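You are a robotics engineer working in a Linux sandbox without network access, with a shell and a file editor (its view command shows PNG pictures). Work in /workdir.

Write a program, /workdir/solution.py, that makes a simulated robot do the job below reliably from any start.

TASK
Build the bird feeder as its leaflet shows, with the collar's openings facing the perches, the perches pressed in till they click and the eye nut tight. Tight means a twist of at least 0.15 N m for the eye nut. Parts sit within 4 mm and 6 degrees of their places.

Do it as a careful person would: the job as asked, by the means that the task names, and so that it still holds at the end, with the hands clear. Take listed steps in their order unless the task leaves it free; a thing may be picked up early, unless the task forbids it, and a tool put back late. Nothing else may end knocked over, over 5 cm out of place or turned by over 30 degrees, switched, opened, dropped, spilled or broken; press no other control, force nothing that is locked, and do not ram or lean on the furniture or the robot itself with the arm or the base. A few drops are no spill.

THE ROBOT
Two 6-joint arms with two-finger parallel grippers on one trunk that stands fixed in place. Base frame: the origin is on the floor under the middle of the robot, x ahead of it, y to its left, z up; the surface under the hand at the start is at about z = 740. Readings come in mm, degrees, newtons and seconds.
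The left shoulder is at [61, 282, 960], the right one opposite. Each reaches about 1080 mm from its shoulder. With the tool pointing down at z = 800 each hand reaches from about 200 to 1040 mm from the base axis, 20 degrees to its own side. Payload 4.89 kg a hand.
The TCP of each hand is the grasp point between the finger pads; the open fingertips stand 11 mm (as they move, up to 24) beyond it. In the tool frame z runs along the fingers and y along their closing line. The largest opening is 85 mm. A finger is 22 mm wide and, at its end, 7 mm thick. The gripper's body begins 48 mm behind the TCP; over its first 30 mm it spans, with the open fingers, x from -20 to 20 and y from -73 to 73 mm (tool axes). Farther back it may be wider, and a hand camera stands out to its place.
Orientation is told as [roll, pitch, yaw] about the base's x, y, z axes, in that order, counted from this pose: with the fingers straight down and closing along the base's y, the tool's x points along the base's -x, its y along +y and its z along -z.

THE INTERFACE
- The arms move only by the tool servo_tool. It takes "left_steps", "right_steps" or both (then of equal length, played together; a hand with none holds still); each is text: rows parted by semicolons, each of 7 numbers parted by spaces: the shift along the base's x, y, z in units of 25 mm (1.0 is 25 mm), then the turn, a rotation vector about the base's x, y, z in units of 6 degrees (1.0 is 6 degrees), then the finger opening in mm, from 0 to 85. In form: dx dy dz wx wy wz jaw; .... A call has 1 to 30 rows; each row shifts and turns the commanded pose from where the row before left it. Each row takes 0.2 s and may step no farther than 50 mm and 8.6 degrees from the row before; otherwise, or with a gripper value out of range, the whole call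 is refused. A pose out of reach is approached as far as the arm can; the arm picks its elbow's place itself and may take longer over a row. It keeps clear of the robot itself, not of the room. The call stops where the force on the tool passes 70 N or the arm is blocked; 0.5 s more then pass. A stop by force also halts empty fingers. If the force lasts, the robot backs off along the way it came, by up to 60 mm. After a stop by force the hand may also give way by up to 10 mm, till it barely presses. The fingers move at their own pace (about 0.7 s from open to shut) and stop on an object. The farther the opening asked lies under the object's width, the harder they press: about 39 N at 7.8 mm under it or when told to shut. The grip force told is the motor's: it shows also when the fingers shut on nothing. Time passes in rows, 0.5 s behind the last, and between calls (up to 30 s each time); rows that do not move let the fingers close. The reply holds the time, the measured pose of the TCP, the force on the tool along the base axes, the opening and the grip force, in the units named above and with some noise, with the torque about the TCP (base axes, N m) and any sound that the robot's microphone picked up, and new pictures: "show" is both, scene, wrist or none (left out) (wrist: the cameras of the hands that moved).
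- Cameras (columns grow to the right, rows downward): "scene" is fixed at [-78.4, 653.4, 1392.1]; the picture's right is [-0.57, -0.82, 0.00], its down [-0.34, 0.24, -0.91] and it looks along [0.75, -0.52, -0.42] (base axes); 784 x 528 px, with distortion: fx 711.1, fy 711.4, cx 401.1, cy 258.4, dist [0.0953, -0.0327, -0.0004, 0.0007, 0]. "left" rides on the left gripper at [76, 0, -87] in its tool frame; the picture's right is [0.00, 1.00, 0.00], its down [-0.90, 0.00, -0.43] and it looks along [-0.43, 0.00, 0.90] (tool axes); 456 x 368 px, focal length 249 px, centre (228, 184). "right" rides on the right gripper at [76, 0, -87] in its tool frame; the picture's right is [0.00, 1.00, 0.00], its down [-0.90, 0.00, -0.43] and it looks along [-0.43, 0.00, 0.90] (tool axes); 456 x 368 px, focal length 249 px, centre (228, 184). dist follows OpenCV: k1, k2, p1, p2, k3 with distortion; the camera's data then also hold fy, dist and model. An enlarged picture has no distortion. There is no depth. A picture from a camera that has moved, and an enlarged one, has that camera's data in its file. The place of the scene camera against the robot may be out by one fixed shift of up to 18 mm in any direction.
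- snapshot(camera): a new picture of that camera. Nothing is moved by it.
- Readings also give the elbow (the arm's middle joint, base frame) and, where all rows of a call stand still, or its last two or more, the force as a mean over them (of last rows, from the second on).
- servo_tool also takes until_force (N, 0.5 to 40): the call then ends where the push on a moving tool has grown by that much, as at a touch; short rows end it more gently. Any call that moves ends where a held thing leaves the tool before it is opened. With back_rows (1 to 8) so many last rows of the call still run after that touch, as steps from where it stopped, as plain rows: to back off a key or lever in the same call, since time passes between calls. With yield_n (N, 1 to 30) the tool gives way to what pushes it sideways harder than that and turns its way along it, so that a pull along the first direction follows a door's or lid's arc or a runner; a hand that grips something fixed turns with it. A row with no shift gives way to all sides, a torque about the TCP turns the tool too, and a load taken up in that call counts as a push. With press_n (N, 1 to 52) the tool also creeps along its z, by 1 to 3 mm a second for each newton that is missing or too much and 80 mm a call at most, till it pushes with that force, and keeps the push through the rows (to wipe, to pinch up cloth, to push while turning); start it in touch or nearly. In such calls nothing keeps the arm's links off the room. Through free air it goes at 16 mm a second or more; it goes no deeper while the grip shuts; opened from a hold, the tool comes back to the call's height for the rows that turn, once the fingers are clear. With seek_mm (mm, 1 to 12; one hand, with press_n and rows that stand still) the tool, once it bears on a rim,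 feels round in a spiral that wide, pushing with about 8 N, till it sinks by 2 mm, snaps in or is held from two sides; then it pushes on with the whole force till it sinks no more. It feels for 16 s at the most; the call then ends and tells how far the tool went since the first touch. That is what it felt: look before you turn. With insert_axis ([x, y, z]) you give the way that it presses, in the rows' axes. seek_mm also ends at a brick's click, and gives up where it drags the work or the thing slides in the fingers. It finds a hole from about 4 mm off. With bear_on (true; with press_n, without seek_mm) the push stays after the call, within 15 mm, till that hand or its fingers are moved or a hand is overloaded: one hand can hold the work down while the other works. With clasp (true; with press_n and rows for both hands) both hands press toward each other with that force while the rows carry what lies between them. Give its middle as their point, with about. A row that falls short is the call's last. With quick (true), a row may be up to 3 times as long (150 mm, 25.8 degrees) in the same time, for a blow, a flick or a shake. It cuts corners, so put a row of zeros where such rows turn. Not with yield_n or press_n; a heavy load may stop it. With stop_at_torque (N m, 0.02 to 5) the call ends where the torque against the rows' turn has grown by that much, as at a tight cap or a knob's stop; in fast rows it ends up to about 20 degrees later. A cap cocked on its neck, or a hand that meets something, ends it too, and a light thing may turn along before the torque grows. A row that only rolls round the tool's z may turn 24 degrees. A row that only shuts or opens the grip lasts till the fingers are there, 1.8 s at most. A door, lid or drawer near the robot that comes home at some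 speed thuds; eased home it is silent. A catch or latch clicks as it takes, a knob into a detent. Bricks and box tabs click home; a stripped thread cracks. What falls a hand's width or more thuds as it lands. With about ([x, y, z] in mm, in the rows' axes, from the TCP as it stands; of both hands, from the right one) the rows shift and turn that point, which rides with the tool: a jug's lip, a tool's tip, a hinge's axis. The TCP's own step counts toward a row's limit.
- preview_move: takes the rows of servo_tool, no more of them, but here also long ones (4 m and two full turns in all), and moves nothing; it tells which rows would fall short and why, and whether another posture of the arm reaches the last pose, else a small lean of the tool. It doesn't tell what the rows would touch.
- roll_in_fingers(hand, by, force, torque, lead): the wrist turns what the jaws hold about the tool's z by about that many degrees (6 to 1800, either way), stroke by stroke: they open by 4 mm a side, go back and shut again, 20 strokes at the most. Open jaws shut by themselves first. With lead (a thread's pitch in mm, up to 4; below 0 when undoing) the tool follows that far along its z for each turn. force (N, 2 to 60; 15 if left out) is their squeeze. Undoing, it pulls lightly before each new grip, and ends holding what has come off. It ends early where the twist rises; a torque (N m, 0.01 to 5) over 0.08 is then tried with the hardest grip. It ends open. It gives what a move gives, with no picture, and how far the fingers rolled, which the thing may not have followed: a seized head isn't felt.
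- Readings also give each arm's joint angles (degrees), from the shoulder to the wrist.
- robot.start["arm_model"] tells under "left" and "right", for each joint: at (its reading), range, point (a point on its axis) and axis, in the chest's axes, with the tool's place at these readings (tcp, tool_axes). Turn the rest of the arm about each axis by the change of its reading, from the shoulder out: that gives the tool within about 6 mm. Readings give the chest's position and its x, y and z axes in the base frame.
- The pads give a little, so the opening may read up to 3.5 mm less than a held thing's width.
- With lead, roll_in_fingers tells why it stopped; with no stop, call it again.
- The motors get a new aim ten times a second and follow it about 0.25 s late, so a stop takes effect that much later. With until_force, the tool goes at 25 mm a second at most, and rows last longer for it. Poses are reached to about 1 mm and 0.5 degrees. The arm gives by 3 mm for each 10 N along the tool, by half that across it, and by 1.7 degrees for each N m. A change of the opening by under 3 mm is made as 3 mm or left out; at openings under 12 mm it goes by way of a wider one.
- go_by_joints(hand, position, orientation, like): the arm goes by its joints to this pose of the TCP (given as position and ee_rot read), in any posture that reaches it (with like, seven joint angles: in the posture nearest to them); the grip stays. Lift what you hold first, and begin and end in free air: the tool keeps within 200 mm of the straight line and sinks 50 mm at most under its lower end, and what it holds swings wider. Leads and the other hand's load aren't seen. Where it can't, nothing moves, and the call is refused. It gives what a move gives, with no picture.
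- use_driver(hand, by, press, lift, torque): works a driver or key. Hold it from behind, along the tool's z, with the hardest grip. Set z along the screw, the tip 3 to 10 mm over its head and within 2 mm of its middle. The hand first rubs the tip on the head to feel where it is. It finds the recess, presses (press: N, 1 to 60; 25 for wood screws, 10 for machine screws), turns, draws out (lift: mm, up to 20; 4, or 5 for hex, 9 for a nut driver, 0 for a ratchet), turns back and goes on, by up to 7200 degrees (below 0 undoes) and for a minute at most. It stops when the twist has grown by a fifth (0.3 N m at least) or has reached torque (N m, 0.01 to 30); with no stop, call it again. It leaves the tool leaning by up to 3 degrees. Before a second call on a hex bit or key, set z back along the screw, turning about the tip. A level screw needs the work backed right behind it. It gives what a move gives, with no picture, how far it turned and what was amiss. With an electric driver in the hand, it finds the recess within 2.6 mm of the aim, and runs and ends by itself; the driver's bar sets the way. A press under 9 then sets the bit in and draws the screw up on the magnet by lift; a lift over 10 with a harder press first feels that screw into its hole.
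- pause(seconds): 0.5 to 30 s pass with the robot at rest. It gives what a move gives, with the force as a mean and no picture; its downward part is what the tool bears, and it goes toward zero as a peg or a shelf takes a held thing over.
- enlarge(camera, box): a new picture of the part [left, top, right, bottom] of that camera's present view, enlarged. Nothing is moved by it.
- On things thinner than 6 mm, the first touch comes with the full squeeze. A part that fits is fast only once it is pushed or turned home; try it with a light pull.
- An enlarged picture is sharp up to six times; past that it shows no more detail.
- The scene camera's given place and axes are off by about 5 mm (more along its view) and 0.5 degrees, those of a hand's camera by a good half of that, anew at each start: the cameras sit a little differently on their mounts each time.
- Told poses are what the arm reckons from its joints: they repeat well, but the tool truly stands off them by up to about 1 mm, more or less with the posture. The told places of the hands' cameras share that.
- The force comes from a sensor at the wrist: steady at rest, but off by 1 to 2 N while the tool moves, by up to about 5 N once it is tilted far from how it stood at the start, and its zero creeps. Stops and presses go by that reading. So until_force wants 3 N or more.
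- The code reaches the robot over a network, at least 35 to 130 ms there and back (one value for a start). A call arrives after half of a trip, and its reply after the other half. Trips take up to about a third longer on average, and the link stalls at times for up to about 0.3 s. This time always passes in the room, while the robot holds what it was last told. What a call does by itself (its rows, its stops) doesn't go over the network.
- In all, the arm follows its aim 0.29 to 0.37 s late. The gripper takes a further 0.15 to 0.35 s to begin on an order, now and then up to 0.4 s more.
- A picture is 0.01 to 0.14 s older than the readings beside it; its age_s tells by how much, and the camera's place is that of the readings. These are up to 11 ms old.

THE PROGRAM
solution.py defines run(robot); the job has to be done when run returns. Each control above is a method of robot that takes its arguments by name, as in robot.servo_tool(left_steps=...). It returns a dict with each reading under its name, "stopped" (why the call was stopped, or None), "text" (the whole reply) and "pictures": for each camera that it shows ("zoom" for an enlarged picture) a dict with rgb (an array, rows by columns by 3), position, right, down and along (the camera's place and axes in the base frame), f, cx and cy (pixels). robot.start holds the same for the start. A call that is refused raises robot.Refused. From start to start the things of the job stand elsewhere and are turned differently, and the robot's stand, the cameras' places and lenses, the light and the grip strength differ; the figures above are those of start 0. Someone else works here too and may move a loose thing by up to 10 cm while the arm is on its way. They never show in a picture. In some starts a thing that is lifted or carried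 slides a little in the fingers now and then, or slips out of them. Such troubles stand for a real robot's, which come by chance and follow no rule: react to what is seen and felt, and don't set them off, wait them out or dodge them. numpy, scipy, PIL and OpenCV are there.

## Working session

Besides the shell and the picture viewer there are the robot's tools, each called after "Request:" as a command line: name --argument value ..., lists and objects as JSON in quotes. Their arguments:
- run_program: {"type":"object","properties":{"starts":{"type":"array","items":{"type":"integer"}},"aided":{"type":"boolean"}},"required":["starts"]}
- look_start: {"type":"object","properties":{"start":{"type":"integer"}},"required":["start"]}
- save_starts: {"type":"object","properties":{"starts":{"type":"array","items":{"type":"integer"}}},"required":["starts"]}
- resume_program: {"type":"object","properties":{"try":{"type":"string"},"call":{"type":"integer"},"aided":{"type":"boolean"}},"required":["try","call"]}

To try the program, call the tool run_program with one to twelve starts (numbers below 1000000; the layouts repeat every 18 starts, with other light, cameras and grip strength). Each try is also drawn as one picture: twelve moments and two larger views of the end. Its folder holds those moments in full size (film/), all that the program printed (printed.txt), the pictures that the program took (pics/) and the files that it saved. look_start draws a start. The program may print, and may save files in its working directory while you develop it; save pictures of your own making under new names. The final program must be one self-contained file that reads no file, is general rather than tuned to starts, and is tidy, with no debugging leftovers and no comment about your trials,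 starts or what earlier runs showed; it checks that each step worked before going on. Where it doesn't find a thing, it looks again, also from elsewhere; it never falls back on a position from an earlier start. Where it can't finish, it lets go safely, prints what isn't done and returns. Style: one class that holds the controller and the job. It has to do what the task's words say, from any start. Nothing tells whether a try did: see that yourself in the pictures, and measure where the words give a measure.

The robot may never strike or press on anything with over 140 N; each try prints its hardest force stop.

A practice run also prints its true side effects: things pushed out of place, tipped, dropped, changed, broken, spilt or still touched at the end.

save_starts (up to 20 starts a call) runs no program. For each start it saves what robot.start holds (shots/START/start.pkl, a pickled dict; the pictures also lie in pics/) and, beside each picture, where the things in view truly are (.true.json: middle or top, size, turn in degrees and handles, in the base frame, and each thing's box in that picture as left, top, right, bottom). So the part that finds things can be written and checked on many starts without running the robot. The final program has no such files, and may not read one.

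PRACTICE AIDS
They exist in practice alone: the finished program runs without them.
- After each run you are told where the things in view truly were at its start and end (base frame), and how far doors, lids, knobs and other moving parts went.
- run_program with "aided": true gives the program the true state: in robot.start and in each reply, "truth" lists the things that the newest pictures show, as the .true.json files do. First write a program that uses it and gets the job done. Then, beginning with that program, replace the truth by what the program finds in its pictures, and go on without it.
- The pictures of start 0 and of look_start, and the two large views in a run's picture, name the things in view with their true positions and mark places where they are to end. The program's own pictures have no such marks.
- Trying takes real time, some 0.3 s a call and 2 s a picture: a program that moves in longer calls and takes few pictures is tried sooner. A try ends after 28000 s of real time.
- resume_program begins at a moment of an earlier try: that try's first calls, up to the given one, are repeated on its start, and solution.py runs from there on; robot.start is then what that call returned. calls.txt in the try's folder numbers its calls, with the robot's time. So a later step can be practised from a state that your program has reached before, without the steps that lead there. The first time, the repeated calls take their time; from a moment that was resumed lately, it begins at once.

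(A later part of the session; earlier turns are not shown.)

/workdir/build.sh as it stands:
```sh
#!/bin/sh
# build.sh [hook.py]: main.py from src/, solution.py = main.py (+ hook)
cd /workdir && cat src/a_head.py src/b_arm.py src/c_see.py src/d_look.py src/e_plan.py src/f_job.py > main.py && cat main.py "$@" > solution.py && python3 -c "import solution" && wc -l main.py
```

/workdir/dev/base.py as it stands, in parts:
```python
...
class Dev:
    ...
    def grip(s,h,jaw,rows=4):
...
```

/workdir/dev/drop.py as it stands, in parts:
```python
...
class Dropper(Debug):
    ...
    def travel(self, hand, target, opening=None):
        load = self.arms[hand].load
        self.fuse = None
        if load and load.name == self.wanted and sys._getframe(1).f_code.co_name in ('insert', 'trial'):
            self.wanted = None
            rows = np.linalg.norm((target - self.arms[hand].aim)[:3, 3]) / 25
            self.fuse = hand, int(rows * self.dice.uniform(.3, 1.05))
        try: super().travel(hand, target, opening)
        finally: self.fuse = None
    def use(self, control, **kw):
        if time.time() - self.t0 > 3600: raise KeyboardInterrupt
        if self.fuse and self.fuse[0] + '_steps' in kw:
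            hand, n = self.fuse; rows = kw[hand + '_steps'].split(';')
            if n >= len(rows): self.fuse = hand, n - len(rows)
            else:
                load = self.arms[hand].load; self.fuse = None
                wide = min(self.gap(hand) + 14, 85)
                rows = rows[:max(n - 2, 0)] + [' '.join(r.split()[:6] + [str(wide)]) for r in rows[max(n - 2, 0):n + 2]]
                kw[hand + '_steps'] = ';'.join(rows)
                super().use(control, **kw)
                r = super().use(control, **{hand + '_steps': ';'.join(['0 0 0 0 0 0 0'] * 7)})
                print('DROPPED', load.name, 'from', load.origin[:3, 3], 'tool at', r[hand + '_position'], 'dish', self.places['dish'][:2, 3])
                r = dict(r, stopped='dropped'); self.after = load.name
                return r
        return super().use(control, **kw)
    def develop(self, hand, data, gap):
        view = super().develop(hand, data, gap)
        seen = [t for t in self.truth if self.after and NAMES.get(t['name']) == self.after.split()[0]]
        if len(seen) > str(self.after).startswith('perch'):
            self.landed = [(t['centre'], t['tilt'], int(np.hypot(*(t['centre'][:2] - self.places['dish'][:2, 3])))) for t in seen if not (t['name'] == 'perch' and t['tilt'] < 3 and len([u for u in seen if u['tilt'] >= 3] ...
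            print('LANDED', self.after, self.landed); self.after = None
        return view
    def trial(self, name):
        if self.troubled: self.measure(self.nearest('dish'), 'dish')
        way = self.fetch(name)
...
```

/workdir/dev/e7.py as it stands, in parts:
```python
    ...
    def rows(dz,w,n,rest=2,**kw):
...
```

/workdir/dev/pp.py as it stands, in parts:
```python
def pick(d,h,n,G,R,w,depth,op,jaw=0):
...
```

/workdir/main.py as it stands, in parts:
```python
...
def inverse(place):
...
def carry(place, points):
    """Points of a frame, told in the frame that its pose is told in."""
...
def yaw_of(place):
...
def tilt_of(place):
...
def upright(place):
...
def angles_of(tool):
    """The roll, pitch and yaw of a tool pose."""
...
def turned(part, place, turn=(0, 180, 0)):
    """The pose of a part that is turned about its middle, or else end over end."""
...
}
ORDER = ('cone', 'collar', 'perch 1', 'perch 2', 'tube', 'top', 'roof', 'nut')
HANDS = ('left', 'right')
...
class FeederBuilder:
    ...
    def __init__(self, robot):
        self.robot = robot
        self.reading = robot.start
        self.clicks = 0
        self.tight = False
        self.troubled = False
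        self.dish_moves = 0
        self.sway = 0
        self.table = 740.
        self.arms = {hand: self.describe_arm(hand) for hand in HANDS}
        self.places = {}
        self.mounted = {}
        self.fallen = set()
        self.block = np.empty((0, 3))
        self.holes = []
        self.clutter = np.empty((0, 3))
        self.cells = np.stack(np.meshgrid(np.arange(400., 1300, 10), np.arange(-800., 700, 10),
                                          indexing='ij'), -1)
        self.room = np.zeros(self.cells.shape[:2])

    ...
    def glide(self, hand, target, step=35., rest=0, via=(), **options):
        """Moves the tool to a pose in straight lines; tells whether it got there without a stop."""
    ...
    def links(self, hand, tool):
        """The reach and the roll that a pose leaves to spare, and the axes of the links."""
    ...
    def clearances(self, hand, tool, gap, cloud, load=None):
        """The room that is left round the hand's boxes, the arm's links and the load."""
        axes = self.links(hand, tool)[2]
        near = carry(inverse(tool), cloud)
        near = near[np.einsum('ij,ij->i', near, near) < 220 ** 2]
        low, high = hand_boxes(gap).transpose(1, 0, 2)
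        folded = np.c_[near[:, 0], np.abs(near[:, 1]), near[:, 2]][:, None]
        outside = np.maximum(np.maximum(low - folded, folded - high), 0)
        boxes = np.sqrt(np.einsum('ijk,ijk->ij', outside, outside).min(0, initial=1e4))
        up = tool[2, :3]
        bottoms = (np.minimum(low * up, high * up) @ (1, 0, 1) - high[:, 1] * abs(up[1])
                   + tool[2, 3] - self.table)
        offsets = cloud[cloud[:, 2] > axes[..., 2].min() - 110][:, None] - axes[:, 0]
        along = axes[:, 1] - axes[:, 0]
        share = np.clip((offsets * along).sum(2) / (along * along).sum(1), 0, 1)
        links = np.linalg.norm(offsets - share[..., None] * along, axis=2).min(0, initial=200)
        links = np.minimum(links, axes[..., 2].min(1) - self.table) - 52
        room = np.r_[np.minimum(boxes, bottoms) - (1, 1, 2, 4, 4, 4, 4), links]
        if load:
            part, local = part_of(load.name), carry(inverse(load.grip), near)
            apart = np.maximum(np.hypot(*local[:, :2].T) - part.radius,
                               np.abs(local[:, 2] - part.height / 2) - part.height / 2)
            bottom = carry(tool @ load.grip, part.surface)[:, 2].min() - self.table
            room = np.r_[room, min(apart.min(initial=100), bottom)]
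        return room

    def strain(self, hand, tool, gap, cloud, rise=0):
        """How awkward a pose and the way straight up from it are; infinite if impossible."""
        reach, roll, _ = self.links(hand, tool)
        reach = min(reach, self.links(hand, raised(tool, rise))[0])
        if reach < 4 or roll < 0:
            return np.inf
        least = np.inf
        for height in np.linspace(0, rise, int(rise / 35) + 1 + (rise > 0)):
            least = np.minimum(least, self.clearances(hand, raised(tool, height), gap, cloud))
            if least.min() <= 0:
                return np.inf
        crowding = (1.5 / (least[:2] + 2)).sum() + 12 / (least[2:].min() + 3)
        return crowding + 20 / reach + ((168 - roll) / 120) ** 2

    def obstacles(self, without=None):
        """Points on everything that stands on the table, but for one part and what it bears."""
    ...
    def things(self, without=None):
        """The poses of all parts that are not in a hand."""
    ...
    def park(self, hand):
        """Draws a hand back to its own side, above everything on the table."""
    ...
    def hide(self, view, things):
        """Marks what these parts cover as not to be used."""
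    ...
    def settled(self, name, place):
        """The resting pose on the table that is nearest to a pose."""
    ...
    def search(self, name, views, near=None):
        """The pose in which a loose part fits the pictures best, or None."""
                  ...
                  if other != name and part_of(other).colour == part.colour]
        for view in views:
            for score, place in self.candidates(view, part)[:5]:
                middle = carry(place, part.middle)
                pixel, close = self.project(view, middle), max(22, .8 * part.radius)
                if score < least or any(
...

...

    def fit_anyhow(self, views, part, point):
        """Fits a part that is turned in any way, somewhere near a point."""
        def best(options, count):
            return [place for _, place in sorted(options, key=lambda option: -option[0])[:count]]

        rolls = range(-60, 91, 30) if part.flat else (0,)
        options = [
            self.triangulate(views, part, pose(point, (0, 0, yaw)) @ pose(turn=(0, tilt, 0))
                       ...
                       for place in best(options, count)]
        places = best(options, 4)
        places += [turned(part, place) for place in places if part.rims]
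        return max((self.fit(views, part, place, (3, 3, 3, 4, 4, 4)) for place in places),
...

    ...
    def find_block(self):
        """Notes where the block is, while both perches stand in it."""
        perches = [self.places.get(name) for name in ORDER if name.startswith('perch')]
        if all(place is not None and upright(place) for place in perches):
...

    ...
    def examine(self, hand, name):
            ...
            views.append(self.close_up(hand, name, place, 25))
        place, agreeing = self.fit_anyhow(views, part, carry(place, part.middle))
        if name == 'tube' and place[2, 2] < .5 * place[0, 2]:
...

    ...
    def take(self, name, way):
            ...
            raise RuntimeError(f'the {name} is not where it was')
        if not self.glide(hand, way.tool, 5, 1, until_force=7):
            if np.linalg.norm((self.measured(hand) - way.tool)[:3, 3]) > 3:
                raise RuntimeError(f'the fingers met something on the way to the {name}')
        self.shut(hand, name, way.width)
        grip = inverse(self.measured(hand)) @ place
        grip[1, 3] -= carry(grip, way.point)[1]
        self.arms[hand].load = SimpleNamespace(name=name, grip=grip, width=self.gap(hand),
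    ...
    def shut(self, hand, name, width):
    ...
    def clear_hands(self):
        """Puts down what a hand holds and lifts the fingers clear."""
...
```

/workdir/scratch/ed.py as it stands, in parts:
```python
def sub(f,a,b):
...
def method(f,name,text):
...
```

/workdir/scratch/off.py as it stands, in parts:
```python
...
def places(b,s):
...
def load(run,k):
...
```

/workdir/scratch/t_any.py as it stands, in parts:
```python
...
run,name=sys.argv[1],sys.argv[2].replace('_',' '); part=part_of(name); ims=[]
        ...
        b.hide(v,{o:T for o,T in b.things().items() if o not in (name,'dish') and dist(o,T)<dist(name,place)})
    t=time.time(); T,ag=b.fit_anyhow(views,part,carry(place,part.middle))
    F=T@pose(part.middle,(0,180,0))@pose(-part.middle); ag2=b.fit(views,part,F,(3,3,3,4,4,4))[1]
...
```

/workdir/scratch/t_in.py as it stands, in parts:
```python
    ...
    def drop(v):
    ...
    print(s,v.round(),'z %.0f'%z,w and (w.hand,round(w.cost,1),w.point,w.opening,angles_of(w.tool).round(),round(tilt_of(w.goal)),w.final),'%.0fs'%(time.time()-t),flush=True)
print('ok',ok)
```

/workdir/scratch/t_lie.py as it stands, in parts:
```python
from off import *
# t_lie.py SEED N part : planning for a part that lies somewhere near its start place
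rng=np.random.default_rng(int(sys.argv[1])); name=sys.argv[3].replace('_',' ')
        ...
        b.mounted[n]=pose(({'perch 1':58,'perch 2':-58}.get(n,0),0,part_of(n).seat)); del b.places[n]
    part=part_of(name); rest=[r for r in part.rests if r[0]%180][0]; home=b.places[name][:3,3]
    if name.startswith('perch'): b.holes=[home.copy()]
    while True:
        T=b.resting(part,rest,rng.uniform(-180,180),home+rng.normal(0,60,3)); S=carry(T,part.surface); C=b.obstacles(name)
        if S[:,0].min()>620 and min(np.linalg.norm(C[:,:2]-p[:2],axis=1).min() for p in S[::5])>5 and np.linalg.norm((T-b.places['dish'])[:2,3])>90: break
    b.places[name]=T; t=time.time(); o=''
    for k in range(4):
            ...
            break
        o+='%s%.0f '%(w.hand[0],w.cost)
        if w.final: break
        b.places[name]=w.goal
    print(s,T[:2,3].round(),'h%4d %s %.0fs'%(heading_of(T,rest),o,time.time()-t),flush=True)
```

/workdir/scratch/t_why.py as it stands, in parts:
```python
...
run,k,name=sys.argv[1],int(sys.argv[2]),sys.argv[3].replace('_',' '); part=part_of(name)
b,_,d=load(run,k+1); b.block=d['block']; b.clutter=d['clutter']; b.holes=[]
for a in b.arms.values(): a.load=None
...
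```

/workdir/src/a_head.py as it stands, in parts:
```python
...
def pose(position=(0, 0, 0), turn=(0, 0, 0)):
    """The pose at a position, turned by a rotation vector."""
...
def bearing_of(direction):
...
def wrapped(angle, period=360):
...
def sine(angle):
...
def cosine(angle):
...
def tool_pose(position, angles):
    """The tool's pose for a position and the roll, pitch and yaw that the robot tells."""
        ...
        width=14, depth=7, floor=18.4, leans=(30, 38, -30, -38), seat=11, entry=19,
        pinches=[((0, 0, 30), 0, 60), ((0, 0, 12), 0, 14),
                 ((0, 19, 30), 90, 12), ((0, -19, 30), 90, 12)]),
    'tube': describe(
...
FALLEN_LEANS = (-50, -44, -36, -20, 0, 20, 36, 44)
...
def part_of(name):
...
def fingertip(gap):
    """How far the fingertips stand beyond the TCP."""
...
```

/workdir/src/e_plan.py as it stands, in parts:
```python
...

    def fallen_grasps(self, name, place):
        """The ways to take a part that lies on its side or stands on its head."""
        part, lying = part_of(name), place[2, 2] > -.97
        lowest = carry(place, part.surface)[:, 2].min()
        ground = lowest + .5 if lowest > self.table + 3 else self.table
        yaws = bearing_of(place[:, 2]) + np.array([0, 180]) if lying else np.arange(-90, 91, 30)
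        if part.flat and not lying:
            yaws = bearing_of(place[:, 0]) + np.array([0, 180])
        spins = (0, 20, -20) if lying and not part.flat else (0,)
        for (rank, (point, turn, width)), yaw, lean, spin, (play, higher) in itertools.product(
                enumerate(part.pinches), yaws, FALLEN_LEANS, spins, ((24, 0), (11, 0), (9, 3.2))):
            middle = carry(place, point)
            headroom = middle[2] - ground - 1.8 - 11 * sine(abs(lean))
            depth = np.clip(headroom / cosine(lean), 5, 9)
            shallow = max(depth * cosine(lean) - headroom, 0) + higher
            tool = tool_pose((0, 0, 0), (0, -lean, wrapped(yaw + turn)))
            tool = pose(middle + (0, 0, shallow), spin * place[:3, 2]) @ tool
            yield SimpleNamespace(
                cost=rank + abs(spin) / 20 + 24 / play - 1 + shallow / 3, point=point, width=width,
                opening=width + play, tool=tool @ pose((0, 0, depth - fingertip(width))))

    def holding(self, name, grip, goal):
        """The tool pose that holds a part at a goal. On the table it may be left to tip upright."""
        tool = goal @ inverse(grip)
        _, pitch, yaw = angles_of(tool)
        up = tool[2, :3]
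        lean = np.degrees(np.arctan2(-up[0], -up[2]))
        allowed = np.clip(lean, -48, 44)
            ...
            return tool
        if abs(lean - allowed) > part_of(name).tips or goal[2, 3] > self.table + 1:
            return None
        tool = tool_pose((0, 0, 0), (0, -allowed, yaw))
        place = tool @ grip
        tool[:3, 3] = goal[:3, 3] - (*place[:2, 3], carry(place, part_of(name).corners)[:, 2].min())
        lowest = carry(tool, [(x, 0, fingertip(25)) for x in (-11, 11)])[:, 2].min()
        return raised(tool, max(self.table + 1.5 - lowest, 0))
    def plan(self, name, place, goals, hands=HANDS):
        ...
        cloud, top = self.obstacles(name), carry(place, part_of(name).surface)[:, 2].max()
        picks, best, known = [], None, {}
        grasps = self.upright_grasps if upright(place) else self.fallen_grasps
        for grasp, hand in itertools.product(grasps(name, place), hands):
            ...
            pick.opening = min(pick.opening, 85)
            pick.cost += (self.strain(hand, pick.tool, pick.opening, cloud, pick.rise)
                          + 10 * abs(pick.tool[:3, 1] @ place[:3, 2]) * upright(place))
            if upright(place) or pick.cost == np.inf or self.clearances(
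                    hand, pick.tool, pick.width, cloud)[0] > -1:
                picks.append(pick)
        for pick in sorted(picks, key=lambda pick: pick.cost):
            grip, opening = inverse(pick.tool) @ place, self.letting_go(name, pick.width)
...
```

```bash
cd /workdir/scratch; python3 - <<'EOF'
s=open('t_in.py').read()
s=s.replace("print('ok',ok)","""    if not w and len(sys.argv)>4:
        place=b.places[name]; cloud=b.obstacles(name); rows=[]; top=carry(place,part.surface)[:,2].max()
        for g,hand in itertools.product(b.fallen_grasps(name,place),HANDS):
            r=b.links(hand,g.tool)[:2]
            if r[0]>4 and r[1]>0:
                c=np.r_[b.clearances(hand,g.tool,min(g.opening,85),cloud),b.clearances(hand,g.tool,g.width,cloud)[0]+1]
                rows.append((np.minimum(c,1).sum()-12,hand,g.point,g.opening,angles_of(g.tool).round(),c[[0,1,2,3,4,-1]].round(1),b.strain(hand,g.tool,min(g.opening,85),cloud,25)))
        for r in sorted(rows,key=lambda r:-r[0])[:2]: print('       %.1f'%r[0],*r[1:])
print('ok',ok)""")
open('t_in.py','w').write(s)
EOF
python3 t_in.py 1 16 perch_2 v | sed 's/np.float64//; s/array//'
```

```text
8 [  5. -43. 322. 130.   4.] z 17 None 0s
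       -3.0 left (0, -19, 30) 21 [  0.   0. -25.] [-1.   7.   2.  22.4  4.4  0. ] inf
       -3.0 right (0, -19, 30) 21 [  0.   0. -25.] [-1.   7.   2.  22.4  4.4  0. ] inf
9 [ 19. -52. 342.  79. -10.] z 16 None 0s
       -1.7 right (0, 19, 30) 21 [  0.  50. 163.] [-0.7  3.7 12.2 31.  52.5  1.3] inf
       -2.0 left (0, 19, 30) 23 [  0. -44. -17.] [-1.   1.1  9.9 33.  60.7  1.2] inf
8 [-26. -52. 261.  79. -10.] z 16 ('left', (12.4), (0, 0, 12), 38, ([  0., -20.,   4.]), 79, False) 1s
0 [ 33. -28.   7. 113.   5.] z 19 None 0s
       -1.6 right (0, -19, 30) 21 [ -0.  50. -98.] [-0.6  8.9 18.1 47.1 69.8  1.2] inf
       -2.0 right (0, -19, 30) 21 [  0. -36.  82.] [-1.   9.9 22.  49.6 76.3  1.1] inf
15 [-39. -44. 215.  79.  10.] z 16 ('right', (18.5), (0, 0, 12), 38, ([   0.,  -20., -131.]), 79, False) 0s
13 [-59. -23. 320.  96. -12.] z 19 None 0s
       -1.7 right (0, -19, 30) 21 [  0.   0. -80.] [-0.2 19.8 25.  43.3 28.5  0.5] inf
       -1.7 right (0, -19, 30) 21 [  0.   0. 100.] [-0.2 19.8 25.  43.3 28.5  0.5] inf
17 [-11.  48. 329.  64. -23.] z 20 None 0s
       -2.5 right (0, 19, 30) 21 [  0.  20. -43.] [-1.  12.8 18.4 34.7 51.2  0.5] inf
       -2.5 right (0, 19, 30) 21 [ -0. -20. 137.] [-1.  12.8 18.4 34.7 51.2  0.5] inf
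10 [18. 48. 26. 80.  9.] z 16 None 0s
       -1.0 left (0, 19, 30) 36 [ -0.  50. 118.] [ 1.8  3.3 16.9 42.5 63.4  0. ] 2.777758252374229
       -1.0 right (0, 19, 30) 36 [ -0.  50. 118.] [ 1.8  3.3 16.9 42.5 63.4  0. ] 2.4353408249165795
6 [ 39. -38. 227. 194. -44.] z 22 ('right', (14.9), (0, 0, 30), 84, ([  0.,  44., 170.]), 166, False) 1s
11 [-27.  37. 317.  90.   1.] z 13 ('left', (11.5), (0, 0, 12), 23, ([  0., -36., -22.]), 90, False) 0s
4 [ -7.  53. 301. 103.   1.] z 14 None 0s
       -1.0 left (0, 0, 30) 84 [ -0. -20. -37.] [ 1.8 14.8 17.9 33.2 40.4  0. ] 1.309962011073797
       -1.0 right (0, 0, 30) 84 [ -0. -20. -37.] [ 1.8 14.8 17.9 33.2 40.4  0. ] 1.459608863509826
1 [ 40.  35.  27. 168. -64.] z 22 None 0s
       -3.0 right (0, 0, 12) 38 [  0.  20. -13.] [-1.   2.1 19.1 28.6 30.1  0. ] inf
       -3.0 right (0, 0, 12) 23 [  0.  20. -13.] [-1.   3.8 20.7 28.6 30.1  0. ] inf
16 [14. 44. 28. 81.  9.] z 16 None 0s
       -3.0 right (0, 19, 30) 36 [  0.   0. -59.] [-1.   8.1  3.3 24.6  6.6  0. ] inf
       -3.0 right (0, 19, 30) 23 [  0.   0. -59.] [-1.   9.5  2.5 24.6  6.6  0. ] inf
3 [  8. -54.  92. 105.   1.] z 14 None 0s
       -3.0 right (0, 0, 12) 38 [   0.    0. -147.] [-1.  13.3 14.2 30.8 21.6  0. ] inf
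       -3.0 right (0, 0, 12) 25 [   0.    0. -147.] [-1.  12.  15.  30.8 21.6  0. ] inf
7 [-49. -27. 152.  81.   9.] z 16 None 0s
       -7.0 left (0, 0, 12) 23 [  0. -44. -45.] [-1.  -1.  -2.   6.3 31.4  1.9] inf
       -7.0 right (0, 0, 12) 23 [  0. -44. -45.] [-1.  -1.  -2.   6.3 31.4  1.9] inf
13 [-37. -36. 179.  79.   9.] z 16 None 0s
       -1.6 left (0, 19, 30) 36 [  0.  50. 139.] [ 0.4  3.3 17.7 42.4 61.5  0. ] 3.47316500857642
       -1.6 right (0, 19, 30) 36 [  0.  50. 139.] [ 0.4  3.3 17.7 42.4 61.5  0. ] 2.657530759977467
ok 4
```

```bash
cd /workdir/scratch; cat > e10.py <<'EOF'
from ed import *
method('src/e_plan.py','fallen_grasps','''
    def fallen_grasps(self, name, place):
        """The ways to take a part that lies on its side or stands on its head."""
        part, lying = part_of(name), place[2, 2] > -.97
        lowest = carry(place, part.surface)[:, 2].min()
        ground = lowest + .5 if lowest > self.table + 3 else self.table
        yaws = bearing_of(place[:, 2]) + np.array([0, 180]) if lying else np.arange(-90, 91, 30)
        if part.flat:
            yaws = bearing_of(place[:, 1]) + np.array([90, -90])
        spins = (0, 20, -20) if lying and not part.flat else (0,)
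        fits = [(24, 0), (11, 0)]
        if name in self.fallen:
            fits += itertools.product((15, 6), (.35, .7, 1))
        for (rank, (point, turn, width)), yaw, lean, spin, (play, shallow) in itertools.product(
                enumerate(part.pinches), yaws, FALLEN_LEANS, spins, fits):
            middle = carry(place, point)
            headroom = middle[2] - ground - 1.8 - 11 * sine(abs(lean))
            depth = np.clip(headroom / cosine(lean), 5, 9)
            higher = max(depth * cosine(lean) - headroom, 0)
            higher += shallow * max(depth * cosine(lean) + 11 * sine(abs(lean)) - higher, 0)
            tool = tool_pose((0, 0, 0), (0, -lean, wrapped(yaw + turn)))
            tool = pose(middle + (0, 0, higher), spin * place[:3, 2]) @ tool
            yield SimpleNamespace(
                cost=min(rank, 2) + abs(spin) / 20 + 24 / play - 1 + higher / 3 + 3 * shallow,
                point=point, width=width, opening=width + play,
                tool=tool @ pose((0, 0, depth - fingertip(width))))
''')
sub('src/a_head.py','''        pinches=[((0, 0, 30), 0, 60), ((0, 0, 12), 0, 14),
                 ((0, 19, 30), 90, 12), ((0, -19, 30), 90, 12)]),''','''        pinches=[((0, 0, 30), 0, 60), ((0, 0, 12), 0, 14), ((0, 0, 5), 0, 14)]
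        + [((0, y, 30), 90, 12) for y in (19, -19, 29, -29)]),''')
EOF
python3 e10.py; cd ..; ./build.sh; cd scratch; sed -i 's/b.places\[name\]=b.places\[.dish.\]@T; /b.places[name]=b.places["dish"]@T; b.fallen.add(name); /' t_in.py; sed -i 's/b.holes=\[\]$/b.holes=[]; b.fallen.add(name)/' t_why.py;  python3 t_in.py 1 24 perch_2 v | sed 's/np.float64//; s/array//'
```

```text
1760 main.py
8 [  5. -43. 322. 130.   4.] z 17 None 1s
       -1.7 right (0, -29, 30) 36 [  0.  50. 152.] [ 0.3  3.4 19.5 42.4 63.3  0. ] 2.7482715093364103
       -1.7 right (0, -29, 30) 36 [  0.  44. 152.] [ 0.3  5.1 21.  48.4 74.8  0. ] 2.6162456736499355
9 [ 19. -52. 342.  79. -10.] z 16 ('right', (12.3), (0, -29, 30), 27, ([  0.,   0., -19.]), 90, False) 2s
8 [-26. -52. 261.  79. -10.] z 16 ('right', (11.1), (0, 0, 12), 29, ([  0., -20.,   2.]), 90, False) 3s
0 [ 33. -28.   7. 113.   5.] z 19 ('right', (13.5), (0, -29, 30), 27, ([  0., -20.,  80.]), 109, False) 1s
15 [-39. -44. 215.  79.  10.] z 16 ('right', (12.4), (0, 29, 30), 27, ([  0.,   0., -39.]), 90, False) 2s
13 [-59. -23. 320.  96. -12.] z 19 ('right', (12.1), (0, 0, 12), 29, ([ 0.,  0., 11.]), 90, False) 2s
17 [-11.  48. 329.  64. -23.] z 20 None 1s
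       -1.1 right (0, 19, 30) 18 [  0. -36. 126.] [-0.1 13.3 19.5 35.4 79.8  1.7] inf
       -1.1 right (0, 19, 30) 18 [ -0.  36. -54.] [-0.1 13.3 19.5 35.4 79.8  1.7] inf
10 [18. 48. 26. 80.  9.] z 16 ('right', (12.9), (0, 29, 30), 27, ([  0.,   0., -60.]), 90, False) 3s
6 [ 39. -38. 227. 194. -44.] z 22 ('right', (12.2), (0, 0, 5), 29, ([  0., -44., -11.]), 109, False) 2s
11 [-27.  37. 317.  90.   1.] z 13 ('left', (12.5), (0, 0, 12), 20, ([  0., -20., -22.]), 90, False) 2s
4 [ -7.  53. 301. 103.   1.] z 14 ('left', (12.1), (0, 0, 12), 29, ([  0., -20., -37.]), 109, False) 1s
1 [ 40.  35.  27. 168. -64.] z 22 None 1s
       -1.2 right (0, 0, 5) 20 [ -0. -20. 166.] [-0.2 18.2 20.8 28.6 30.2  2.2] inf
       -1.2 right (0, 0, 5) 20 [  0.  20. -14.] [-0.2 18.2 20.8 28.6 30.2  2.2] inf
16 [14. 44. 28. 81.  9.] z 16 ('right', (12.0), (0, 29, 30), 27, ([  0.,   0., -58.]), 90, False) 2s
3 [  8. -54.  92. 105.   1.] z 14 ('right', (18.3), (0, 0, 12), 29, ([   0.,    0., -148.]), 109, False) 1s
7 [-49. -27. 152.  81.   9.] z 16 None 1s
       -7.0 left (0, 0, 12) 29 [ -0.  50. 137.] [-1.  -1.  -2.   2.5 32.9  1.1] inf
       -7.0 left (0, 0, 12) 29 [ -0.  50. 137.] [-1.  -1.  -2.   4.  34.2  1.8] inf
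13 [-37. -36. 179.  79.   9.] z 16 ('right', (12.5), (0, 29, 30), 27, ([  0.,   0., -40.]), 90, False) 3s
2 [ 29. -46. 234.  76.   9.] z 16 ('right', (12.2), (0, 29, 30), 27, ([ 0.,  0., 97.]), 90, False) 2s
9 [-12. -62.  99. 105.  10.] z 18 ('right', (9.7), (0, 0, 5), 29, ([0., 0., 8.]), 109, False) 3s
6 [ 34. -25. 156.  87.  -0.] z 14 ('right', (12.0), (0, 29, 30), 18, ([  0., -20., -36.]), 90, False) 1s
3 [ 31. -40. 290. 133.  11.] z 20 None 1s
       -2.1 right (0, 0, 30) 75 [ 0.  0. 43.] [ 2.4  1.5  9.5 22.4  4.4  0.1] inf
       -2.2 right (0, 0, 30) 75 [ 0.  0. 43.] [ 1.2  1.5  7.2 22.4  4.4  0. ] inf
10 [-20. -54. 266.  78. -10.] z 16 ('right', (11.7), (0, 0, 12), 29, ([  0., -20.,  86.]), 90, False) 3s
9 [-41.  14. 185. 149.   0.] z 16 ('left', (10.3), (0, 0, 30), 75, ([ -0., -36., -84.]), 109, False) 1s
12 [  3. -60. 144. 100.   9.] z 18 None 1s
       -2.0 right (0, 19, 30) 27 [  0.   0. -38.] [ 1.2 19.8  7.2 -1.  19.9  1.5] inf
       -2.0 right (0, 19, 30) 27 [  0.   0. -38.] [ 3.9 19.8  7.2 -1.  19.9  4.2] inf
2 [ 33.  34.  89.  79. -10.] z 16 None 1s
       -4.3 right (0, -29, 30) 36 [  0.   0. -53.] [-0.3 -1.   3.3 18.4 15.2  0. ] inf
       -4.3 right (0, -29, 30) 36 [  0.   0. 127.] [-0.3 -1.   3.3 18.4 15.2  0. ] inf
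ok 17
```

```bash
cd /workdir/scratch; cat > e11.py <<'EOF'
from ed import *
sub('src/b_arm.py','''        outside = np.maximum(np.maximum(low - folded, folded - high), 0)
        boxes = np.sqrt(np.einsum('ijk,ijk->ij', outside, outside).min(0, initial=1e4))
''','''        beyond = np.maximum(low - folded, folded - high)
        outside = np.maximum(beyond, 0)
        boxes = np.sqrt(np.einsum('ijk,ijk->ij', outside, outside).min(0, initial=1e4))
        if not boxes.all():
            boxes += np.minimum(beyond.max(2).min(0), 0)
''')
sub('src/b_arm.py','''    def strain(self, hand, tool, gap, cloud, rise=0):
        """How awkward a pose and the way straight up from it are; infinite if impossible."""
''','''    def strain(self, hand, tool, gap, cloud, rise=0, graze=0):
        """How awkward a pose and the way straight up from it are; infinite if impossible."""
''')
sub('src/b_arm.py','''            if least.min() <= 0:
                return np.inf
''','''            if least.min() <= -graze:
                return np.inf
''')
sub('src/b_arm.py','''        return crowding + 20 / reach + ((168 - roll) / 120) ** 2
''','''        return crowding + 4 * (least.min() <= 0) + 20 / reach + ((168 - roll) / 120) ** 2
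''')
sub('src/e_plan.py','''            pick.cost += (self.strain(hand, pick.tool, pick.opening, cloud, pick.rise)
                          + 10 * abs(pick.tool[:3, 1] @ place[:3, 2]) * upright(place))
            if upright(place) or pick.cost == np.inf or self.clearances(
                    hand, pick.tool, pick.width, cloud)[0] > -1:
                picks.append(pick)
''','''            pick.cost += (self.strain(hand, pick.tool, pick.opening, cloud, pick.rise, graze)
                          + 10 * abs(pick.tool[:3, 1] @ place[:3, 2]) * upright(place))
            if pick.cost < np.inf and (upright(place) or self.clearances(
                    hand, pick.tool, pick.width, cloud)[0] > -1 - graze):
                pick.cost += sum(3 for tool in self.missed
                                 if np.abs((pick.tool - tool) * (30, 30, 30, 1)).max() < 4)
                picks.append(pick)
''')
sub('src/e_plan.py','''        picks, best, known = [], None, {}
''','''        picks, best, known, graze = [], None, {}, 1.6 * (name in self.fallen)
''')
sub('src/a_head.py','''        self.fallen = set()
''','''        self.fallen = set()
        self.missed = []
''')
sub('src/f_job.py','''        if not self.glide(hand, way.tool, 5, 1, until_force=7):
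''','''        self.missed.append(way.tool)
        if not self.glide(hand, way.tool, 5, 1, until_force=7):
''')
sub('src/f_job.py','''        self.shut(hand, name, way.width)
''','''        self.shut(hand, name, way.width)
        self.missed.pop()
''')
sub('src/c_see.py','''    def fit_anyhow(self, views, part, point):
        """Fits a part that is turned in any way, somewhere near a point."""
''','''    def fit_anyhow(self, views, part, guess):
        """Fits a part that is turned in any way, somewhere near where it is guessed to be."""
''')
sub('src/c_see.py','''        rolls = range(-60, 91, 30) if part.flat else (0,)
''','''        point, rolls = carry(guess, part.middle), range(-60, 91, 30) if part.flat else (0,)
''')
sub('src/c_see.py','''        places = best(options, 4)
''','''        places = best(options, 4) + [guess]
''')
sub('src/d_look.py',"self.fit_anyhow(views, part, carry(place, part.middle))","self.fit_anyhow(views, part, place)")
sub('src/d_look.py','''        for view in views:
            self.hide(view, self.things())
        seen =''','''        if all(name in self.places for name in PERCHES):
            self.places.update(zip(PERCHES, sorted(map(self.places.get, PERCHES), key=upright)))
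        for view in views:
            self.hide(view, self.things())
        seen =''')
sub('src/d_look.py',"perches = [self.places.get(name) for name in ORDER if name.startswith('perch')]","perches = [self.places.get(name) for name in PERCHES]")
sub('src/a_head.py',"ORDER = ('cone', 'collar', 'perch 1', 'perch 2', 'tube', 'top', 'roof', 'nut')","PERCHES = ('perch 1', 'perch 2')\nORDER = ('cone', 'collar', *PERCHES, 'tube', 'top', 'roof', 'nut')")
import re
for f in 'a_head b_arm c_see d_look e_plan f_job'.split():
    p='/workdir/src/%s.py'%f; s=open(p).read()
    s=re.sub(r"not ((?:load\.)?name|other)\.startswith\('perch'\)",r"\1 not in PERCHES",s)
    s=re.sub(r"\* ((?:load\.)?name)\.startswith\('perch'\)",r"* (\1 in PERCHES)",s)
    s=re.sub(r"((?:load\.)?name|other)\.startswith\('perch'\)",r"\1 in PERCHES",s)
    open(p,'w').write(s)
EOF
python3 e11.py; cd ..; ./build.sh; grep -n 'PERCHES' main.py; cd scratch; sed -i 's/b.fit_anyhow(views,part,carry(place,part.middle))/b.fit_anyhow(views,part,place)/' t_any.py; python3 t_in.py 1 24 perch_2  | sed 's/np.float64//; s/array//' | grep -E 'None|ok' & python3 t_in.py 5 24 perch_1  | sed 's/np.float64//; s/array//' | grep -E 'None|ok' > /tmp/b.txt; wait; cat /tmp/b.txt
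```

```text
1771 main.py
206:PERCHES = ('perch 1', 'perch 2')
207:ORDER = ('cone', 'collar', *PERCHES, 'tube', 'top', 'roof', 'nut')
922:        if all(name in self.places for name in PERCHES):
923:            self.places.update(zip(PERCHES, sorted(map(self.places.get, PERCHES), key=upright)))
944:        perches = [self.places.get(name) for name in PERCHES]
1111:                  for tilt in (0,) + (-10, 10, -20, 20) * (load.name not in PERCHES)]
1116:        spread = (.3, .2, 4, .2, .1 if load.name in PERCHES else 4, .2)
1145:        if agreeing < .4 or abs(np.hypot(*off) - SOCKET_OFFSET * (name in PERCHES)) > 6:
1151:        elif name in PERCHES:
1265:        return width + (8 if name in PERCHES else 14)
1272:        if name in PERCHES:
1273:            taken = [seat[0, 3] for other, seat in self.mounted.items() if other in PERCHES]
1281:        if not self.at_rest(name, place) or not (upright(place) or name in PERCHES):
1323:        for spot in holes if name in PERCHES else spots:
1437:        if standing and name in PERCHES:
1471:        if load.name in PERCHES and upright(goal):
1745:        if name in PERCHES and not self.clicks:
7 [-49. -27. 152.  81.   9.] z 16 None 1s
2 [ 33.  34.  89.  79. -10.] z 16 None 1s
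ok 22
14 [-29. -37.  68.  90.  -1.] z 13 None 1s
ok 23
```

```bash
cd /workdir/scratch; python3 - <<'EOF'
s=open('t_lie.py').read()
s=s.replace("home=b.places[name][:3,3]","home=b.places[name][:3,3]\n    if len(sys.argv)>4: rest=(180,0,0)\n    b.fallen.add(name)")
s=s.replace("    b.places[name]=T; t=","    if name=='tube' and T[2,2]<.5*T[0,2]: T=turned(part,T)\n    b.places[name]=T; t=")
s=s.replace("b.places[name]=w.goal","b.places[name]=b.settled(name,w.goal) if not (name in PERCHES and upright(w.goal)) else w.goal")
s=s.replace("o+='%s%.0f '%(w.hand[0],w.cost)","o+='%s%.0f>%.0f '%(w.hand[0],w.cost,tilt_of(w.goal))")
open('t_lie.py','w').write(s)
EOF
(for p in cone collar "collar x"; do echo $p; python3 t_lie.py 3 10 $p; done > /tmp/a.txt 2>&1) & (for p in tube "top x" perch_1; do echo $p; python3 t_lie.py 4 10 $p; done > /tmp/b.txt 2>&1); wait; cat /tmp/a.txt /tmp/b.txt
```

```text
cone
14 [735. -45.] h -94 r3>0 r3>0  2s
1 [ 711. -220.] h-139 r3>0 r2>0  2s
11 [747. 270.] h  85 l3>0 l3>0  1s
10 [802.  26.] h  70 l3>0 r3>0  2s
16 [978. 107.] h -66 l6>112 l3>0 l3>0  6s
5 [684.  84.] h  98 l3>0 l3>0  2s
10 [865.  37.] h 155 l3>0 r3>0  2s
11 [832. 183.] h  87 l3>0 l3>0  1s
15 [ 951. -246.] h  65 r13>0 r2>0  1s
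11 [865. 290.] h 136 l3>0 l3>0  1s
collar
14 [ 754. -121.] h -24 r5>0 l2>0  3s
1 [759. -75.] h-139 r4>0 r2>0  3s
11 [708. -71.] h  85 r4>0 r2>0  4s
10 [ 711. -240.] h  70 r4>0 r2>0  3s
16 [670.  46.] h -66 r4>0 r2>0  3s
5 [708. 176.] h -72 l4>0 l2>0  3s
6 [752. -91.] h  56 l5>0 r2>0  3s
14 [891. -51.] h  93 l9>0 l2>0  2s
11 [ 701. -133.] h  -7 r5>0 r2>0  3s
7 [1007.   43.] h 133 l7>0 r3>0  2s
collar x
14 [ 772. -129.] h -24 r12>180 r4>0 l2>0  28s
1 [744. -88.] h-139 r4>90 l4>0 r2>0  31s
11 [710. -51.] h  85 r6>90 l4>0 r2>0  31s
10 [ 718. -222.] h  70 r5>90 r4>0 r2>0  29s
16 [678.  27.] h -66 l6>90 l5>0 r2>0  33s
5 [714. 157.] h -72 l5>90 l4>0 r2>0  26s
6 [763. -75.] h  56 l10>90 r4>0 r2>0  32s
14 [890. -31.] h  93 r10>180 r4>0 l2>0  23s
11 [ 721. -136.] h  -7 r8>90 r5>0 r3>0  30s
7 [993.  57.] h 133 l5>90 l5>0 r3>0  12s
tube
13 [ 745. -237.] h 135 r2>0 r2>0  3s
16 [ 967. -271.] h 159 r2>0 r2>0  2s
8 [ 964. -208.] h-179 r2>0 r2>0  2s
8 [1030. -337.] h-172 r2>0 r2>0  1s
1 [1081. -371.] h 154 r5>0 r2>0  1s
4 [1016. -262.] h-101 r3>0 r2>0  1s
11 [1036. -358.] h 130 r4>0 r2>0  2s
8 [ 997. -165.] h 138 r20>0 r2>0  2s
5 [ 980. -213.] h-166 r4>0 r2>0  1s
16 [ 987. -238.] h 142 r9>0 r2>0  2s
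top x
13 [981. 134.] h   4 l16>180 r2>0 r2>0  9s
16 [675.  99.] h -44 l10>90 l2>0 r2>0  17s
3 [1063.  120.] h 144 l9>90 l2>0 r2>0  5s
9 [676. -91.] h-116 l9>90 r2>0 r2>0  24s
3 [1057.   -9.] h-131 FAIL near:[(239, 'perch 1'), (240, 'collar')] block 205 3s
11 [756.  98.] h 154 l8>90 l2>0 r2>0  14s
6 [678.  -5.] h 149 l8>90 r2>0 r2>0  18s
3 [1014.   22.] h -44 l17>180 r2>0 r2>0  6s
11 [677. 167.] h 164 l8>90 l2>0 r2>0  14s
8 [658. -53.] h  72 r9>90 r2>0 r1>0  25s
perch_1
13 [798. 191.] h   4 l6>90 l8>0 l3>0  13s
16 [822. 274.] h  15 l5>90 l7>0  6s
2 [913. 104.] h 174 r7>0  2s
14 [675. 352.] h  59 l4>0  1s
15 [814. -81.] h 165 r6>0  2s
9 [668. 232.] h 150 l6>0  2s
4 [788.  -5.] h -94 r4>90 l6>0  10s
11 [894.  20.] h   9 r8>90 l6>0  7s
11 [771.  68.] h   0 l5>90 l7>0  9s
6 [652. 199.] h  42 l7>0 l2>0  4s
```

```bash
cd /workdir/scratch; cat > e12.py <<'EOF'
from ed import *
sub('src/e_plan.py','''        tool = goal @ inverse(grip)
        _, pitch, yaw = angles_of(tool)
''','''        part, tool = part_of(name), goal @ inverse(grip)
        if not (part.flat or upright(goal)):
            tool = min((goal @ pose(turn=(0, 0, side - bearing_of(grip[1]))) @ inverse(grip)
                        for side in (90, -90)), key=lambda tool: tool[2, 2])
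''')
sub('src/e_plan.py','''        if abs(lean - allowed) > part_of(name).tips or goal[2, 3] > self.table + 1:
            return None
        tool = tool_pose((0, 0, 0), (0, -allowed, yaw))
        place = tool @ grip
        tool[:3, 3] = goal[:3, 3] - (*place[:2, 3], carry(place, part_of(name).corners)[:, 2].min())
''','''        if abs(lean - allowed) > part.tips or goal[2, 3] > self.table + 1:
            return None
        tool = tool_pose((0, 0, 0), (0, -allowed, yaw_of(tool)))
        place = tool @ grip
        tool[:3, 3] = goal[:3, 3] - (*place[:2, 3], carry(place, part.corners)[:, 2].min())
''')
EOF
python3 e12.py; cd ..; ./build.sh; cd scratch; python3 - <<'EOF'
from off import *
for a in [(0,-30,20),(0,60,100),(5,80,-160),(0,100,30),(10,-75,50)]:
    T=tool_pose((0,0,0),a); print(a,angles_of(T),yaw_of(T))
EOF
(for p in  "collar x"; do echo $p; python3 t_lie.py 3 8 $p; done > /tmp/a.txt 2>&1) & (for p in "top x" ; do echo $p; python3 t_lie.py 4 8 $p; done > /tmp/b.txt 2>&1); wait; cat /tmp/a.txt /tmp/b.txt
```

```text
1773 main.py
(0, -30, 20) [  0. -30.  20.] 20.0
(0, 60, 100) [ -0.  60. 100.] 99.99999999999999
(5, 80, -160) [   5.   80. -160.] -164.9244151512137
(0, 100, 30) [ 180.   80. -150.] 29.999999999999996
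(10, -75, 50) [ 10. -75.  50.] 59.665796357036484
collar x
14 [ 772. -129.] h -24 r4>90 r4>0 l2>0  28s
1 [744. -88.] h-139 r4>90 l4>0 r2>0  33s
11 [710. -51.] h  85 r4>90 l4>0 r2>0  35s
10 [ 718. -222.] h  70 r3>90 r4>0 r2>0  31s
16 [678.  27.] h -66 r4>90 r4>0 r2>0  33s
5 [714. 157.] h -72 l4>90 l4>0 r2>0  25s
6 [763. -75.] h  56 l4>90 r4>0 r2>0  33s
14 [890. -31.] h  93 r4>90 r4>0 l2>0  24s
top x
13 [981. 134.] h   4 l8>90 l2>0 r2>0  7s
16 [675.  99.] h -44 l8>90 l2>0 r2>0  17s
3 [1063.  120.] h 144 l9>90 l2>0 r2>0  6s
9 [676. -91.] h-116 l9>90 r2>0 r2>0  27s
3 [1057.   -9.] h-131 FAIL near:[(239, 'perch 1'), (240, 'collar')] block 205 4s
11 [756.  98.] h 154 l8>90 l2>0 r2>0  16s
6 [678.  -5.] h 149 r8>90 l2>0 r2>0  18s
3 [1014.   22.] h -44 l9>90 r2>0 r2>0  7s
```

```bash
cd /workdir; python3 - <<'EOF'
s=open('dev/drop.py').read()
s=s.replace("""            rows = np.linalg.norm((target - self.arms[hand].aim)[:3, 3]) / 25
            self.fuse = hand, int(rows * self.dice.uniform(.3, 1.05))
""","""            far = np.linalg.norm((target - self.arms[hand].aim)[:2, 3])
            self.fuse = hand, target[:3, 3], self.dice.uniform(3, 50 if load.name == 'perch 2' else far)
""")
s=s.replace("""            hand, n = self.fuse; rows = kw[hand + '_steps'].split(';')
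            if n >= len(rows): self.fuse = hand, n - len(rows)
            else:
""","""            hand, goal, near = self.fuse; rows = kw[hand + '_steps'].split(';')
            path = self.reading[hand + '_position'] + 25 * np.cumsum([np.array(r.split()[:3], float) for r in rows], 0)
            hit = np.flatnonzero(np.linalg.norm((path - goal)[:, :2], axis=1) < near)
            if len(hit):
                n = int(hit[0]) + 1; rows += [' '.join(['0'] * 6 + rows[-1].split()[6:])] * 2; rows = rows[:30]
""")
s=s.replace("""            self.after = None
TIME""","""            self.after = None
        self.clear_hands()
        for hand in HANDS: self.park(hand)
TIME""")
open('dev/drop.py','w').write(s)
EOF
sed -n 1,30p dev/drop.py; ./build.sh dev/hook.py dev/drop.py; python3 -c "import solution"
```

```text
# ======== recovery test: lets go of each carried part once, on purpose (development only)
class Dropper(Debug):
    fuse = None; after = None; broken = False; t0 = time.time(); wanted = None
    def travel(self, hand, target, opening=None):
        load = self.arms[hand].load
        self.fuse = None
        if load and load.name == self.wanted and sys._getframe(1).f_code.co_name in ('insert', 'trial'):
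            self.wanted = None
            far = np.linalg.norm((target - self.arms[hand].aim)[:2, 3])
            self.fuse = hand, target[:3, 3], self.dice.uniform(3, 50 if load.name == 'perch 2' else far)
        try: super().travel(hand, target, opening)
        finally: self.fuse = None
    def use(self, control, **kw):
        if time.time() - self.t0 > 3600: raise KeyboardInterrupt
        if self.fuse and self.fuse[0] + '_steps' in kw:
            hand, goal, near = self.fuse; rows = kw[hand + '_steps'].split(';')
            path = self.reading[hand + '_position'] + 25 * np.cumsum([np.array(r.split()[:3], float) for r in rows], 0)
            hit = np.flatnonzero(np.linalg.norm((path - goal)[:, :2], axis=1) < near)
            if len(hit):
                n = int(hit[0]) + 1; rows += [' '.join(['0'] * 6 + rows[-1].split()[6:])] * 2; rows = rows[:30]
                load = self.arms[hand].load; self.fuse = None
                wide = min(self.gap(hand) + 14, 85)
                rows = rows[:max(n - 2, 0)] + [' '.join(r.split()[:6] + [str(wide)]) for r in rows[max(n - 2, 0):n + 2]]
                kw[hand + '_steps'] = ';'.join(rows)
                super().use(control, **kw)
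                r = super().use(control, **{hand + '_steps': ';'.join(['0 0 0 0 0 0 0'] * 7)})
                print('DROPPED', load.name, 'from', load.origin[:3, 3], 'tool at', r[hand + '_position'], 'dish', self.places['dish'][:2, 3])
                r = dict(r, stopped='dropped'); self.after = load.name
                return r
1773 main.py
```

Request:
run_program --starts '[66,67,68,69,70,71,72,73,74,75,76,77]' --aided true

```text
start 66: the program ran to its end; ended at 2483 s after 1461 calls; force stops 0; side effects: none; picture: runs/024_start66/film.png
truly, at the start (base frame, mm): feeder dish middle [855.0, -190.0, 829.0], turned -90.0 degrees; seed cone middle [685.0, -371.0, 754.0], turned -125.0 degrees; port collar middle [995.0, 17.0, 760.0], turned 65.0 degrees; seed tube middle [709.0, -195.0, 790.0], turned 164.0 degrees; tube top middle [873.0, -33.0, 747.0], turned -118.0 degrees; rain roof middle [875.0, -407.0, 758.0], turned 73.0 degrees; perch middle [798.0, 94.0, 764.0], turned -30.0 degrees; perch middle [859.0, 59.0, 764.0], turned -30.0 degrees; eye nut middle [723.0, -54.0, 749.0], turned -81.0 degrees; perch block middle [829.0, 77.0, 748.0], turned -120.0 degrees
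truly, at the end (base frame, mm): feeder dish middle [855.0, -177.0, 829.0], turned -88.0 degrees; seed cone middle [824.0, -217.0, 761.0], turned -144.0 degrees; port collar middle [854.0, -177.0, 766.0], turned 91.0 degrees; seed tube middle [741.0, -187.0, 774.0], turned 62.0 degrees; tube top middle [740.0, 80.0, 747.0], turned -79.0 degrees; rain roof middle [890.0, -361.0, 758.0], turned 73.0 degrees; perch middle [802.0, -46.0, 747.0], turned 111.0 degrees; perch middle [765.0, -399.0, 747.0], turned -134.0 degrees; eye nut middle [839.0, -188.0, 806.0], turned -151.0 degrees
                                                                                                                                                                                                                                                                                                                                                                                                                                                                                                                                                                                                                                                                                                                                                                                                                                                                                                                                                                                                                                                                                                                                                                                                                                                                                                                                                                                                                                                                                                                                                                                                                                                                                                                                                                                                                                                                                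                                                                                                                                                                                                                                                                                                                                                                                                                                                                                                                                                                                                                                                                                                                  .

start 67: the program ran to its end; ended at 2408 s after 1013 calls; force stops 0; side effects: sf cone on the floor; picture: runs/024_start67/film.png
truly, at the start (base frame, mm): feeder dish middle [892.0, -108.0, 829.0], turned -105.0 degrees; seed cone middle [859.0, 234.0, 754.0], turned -155.0 degrees; port collar middle [709.0, -121.0, 760.0], turned -65.0 degrees; seed tube middle [747.0, -211.0, 790.0], turned 91.0 degrees; tube top middle [881.0, 94.0, 747.0], turned 145.0 degrees; rain roof middle [922.0, -397.0, 758.0], turned 117.0 degrees; perch middle [716.0, 153.0, 764.0], turned -22.0 degrees; perch middle [781.0, 127.0, 764.0], turned -22.0 degrees; eye nut middle [676.0, 37.0, 749.0], turned -69.0 degrees; perch block middle [748.0, 140.0, 748.0], turned -112.0 degrees; fountain top middle [775.0, -635.0, 750.0], turned 0.0 degrees
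truly, at the end (base frame, mm): feeder dish middle [861.0, -119.0, 829.0], turned -131.0 degrees; seed cone middle [639.0, 339.0, 13.0], turned -166.0 degrees; port collar middle [861.0, -120.0, 766.0], turned 48.0 degrees; seed tube middle [861.0, -120.0, 824.0], turned -34.0 degrees; tube top middle [688.0, -73.0, 747.0], turned 111.0 degrees; rain roof middle [922.0, -397.0, 758.0], turned 117.0 degrees; perch middle [823.0, -163.0, 768.0], turned 49.0 degrees; perch middle [899.0, -76.0, 768.0], turned 50.0 degrees; eye nut middle [676.0, 37.0, 749.0], turned -69.0 degrees; perch block middle [749.0, 140.0, 748.0], turned -112.0 degrees
                                                                                                                                                                                                                                                                                                                                                                                                                                                                                                                                                                                                                                                                                                                                                                                                                                                                                                                                                                                                                                                                                                                                                                                                                                                                                                                                                                                                                                                                                                                                                                                                                                                                                                                                                                                                                   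                                                                                                                                                                                                                                                                                                                                                                                                                                                                                                                                                                                                                                                                                                                                                                               .

start 68: the program ran to its end; ended at 2197 s after 996 calls; force stops 0; side effects: none; picture: runs/024_start68/film.png
truly, at the start (base frame, mm): feeder dish middle [910.0, 66.0, 829.0], turned 152.0 degrees; seed cone middle [709.0, -24.0, 754.0], turned 44.0 degrees; port collar middle [893.0, -115.0, 760.0], turned 111.0 degrees; seed tube middle [930.0, -199.0, 790.0], turned -2.0 degrees; tube top middle [719.0, 116.0, 747.0], turned -41.0 degrees; rain roof middle [877.0, -305.0, 758.0], turned 89.0 degrees; perch middle [691.0, 279.0, 764.0], turned -36.0 degrees; perch middle [748.0, 238.0, 764.0], turned -36.0 degrees; eye nut middle [658.0, -245.0, 749.0], turned -92.0 degrees; perch block middle [720.0, 258.0, 748.0], turned -126.0 degrees
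truly, at the end (base frame, mm): 
                                                                                                                                                                                                                                                                                                                                                                                                                                                                                                                                                                                                                                                                                                                                                                                                                                                                                                                                                                                                                                                                                                                                                                                                                                                                                                                                                                                                                                                                                                                                                                                                                                                                                                                                                                                                                                                                                                                                                                                                                                                                                                                                                                                                                                                                                                                                                                                                                                                           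                                                                                                                                       .

start 69: the program ran to its end; ended at 1762 s after 913 calls; force stops 0; side effects: sf tube on the floor; picture: runs/024_start69/film.png
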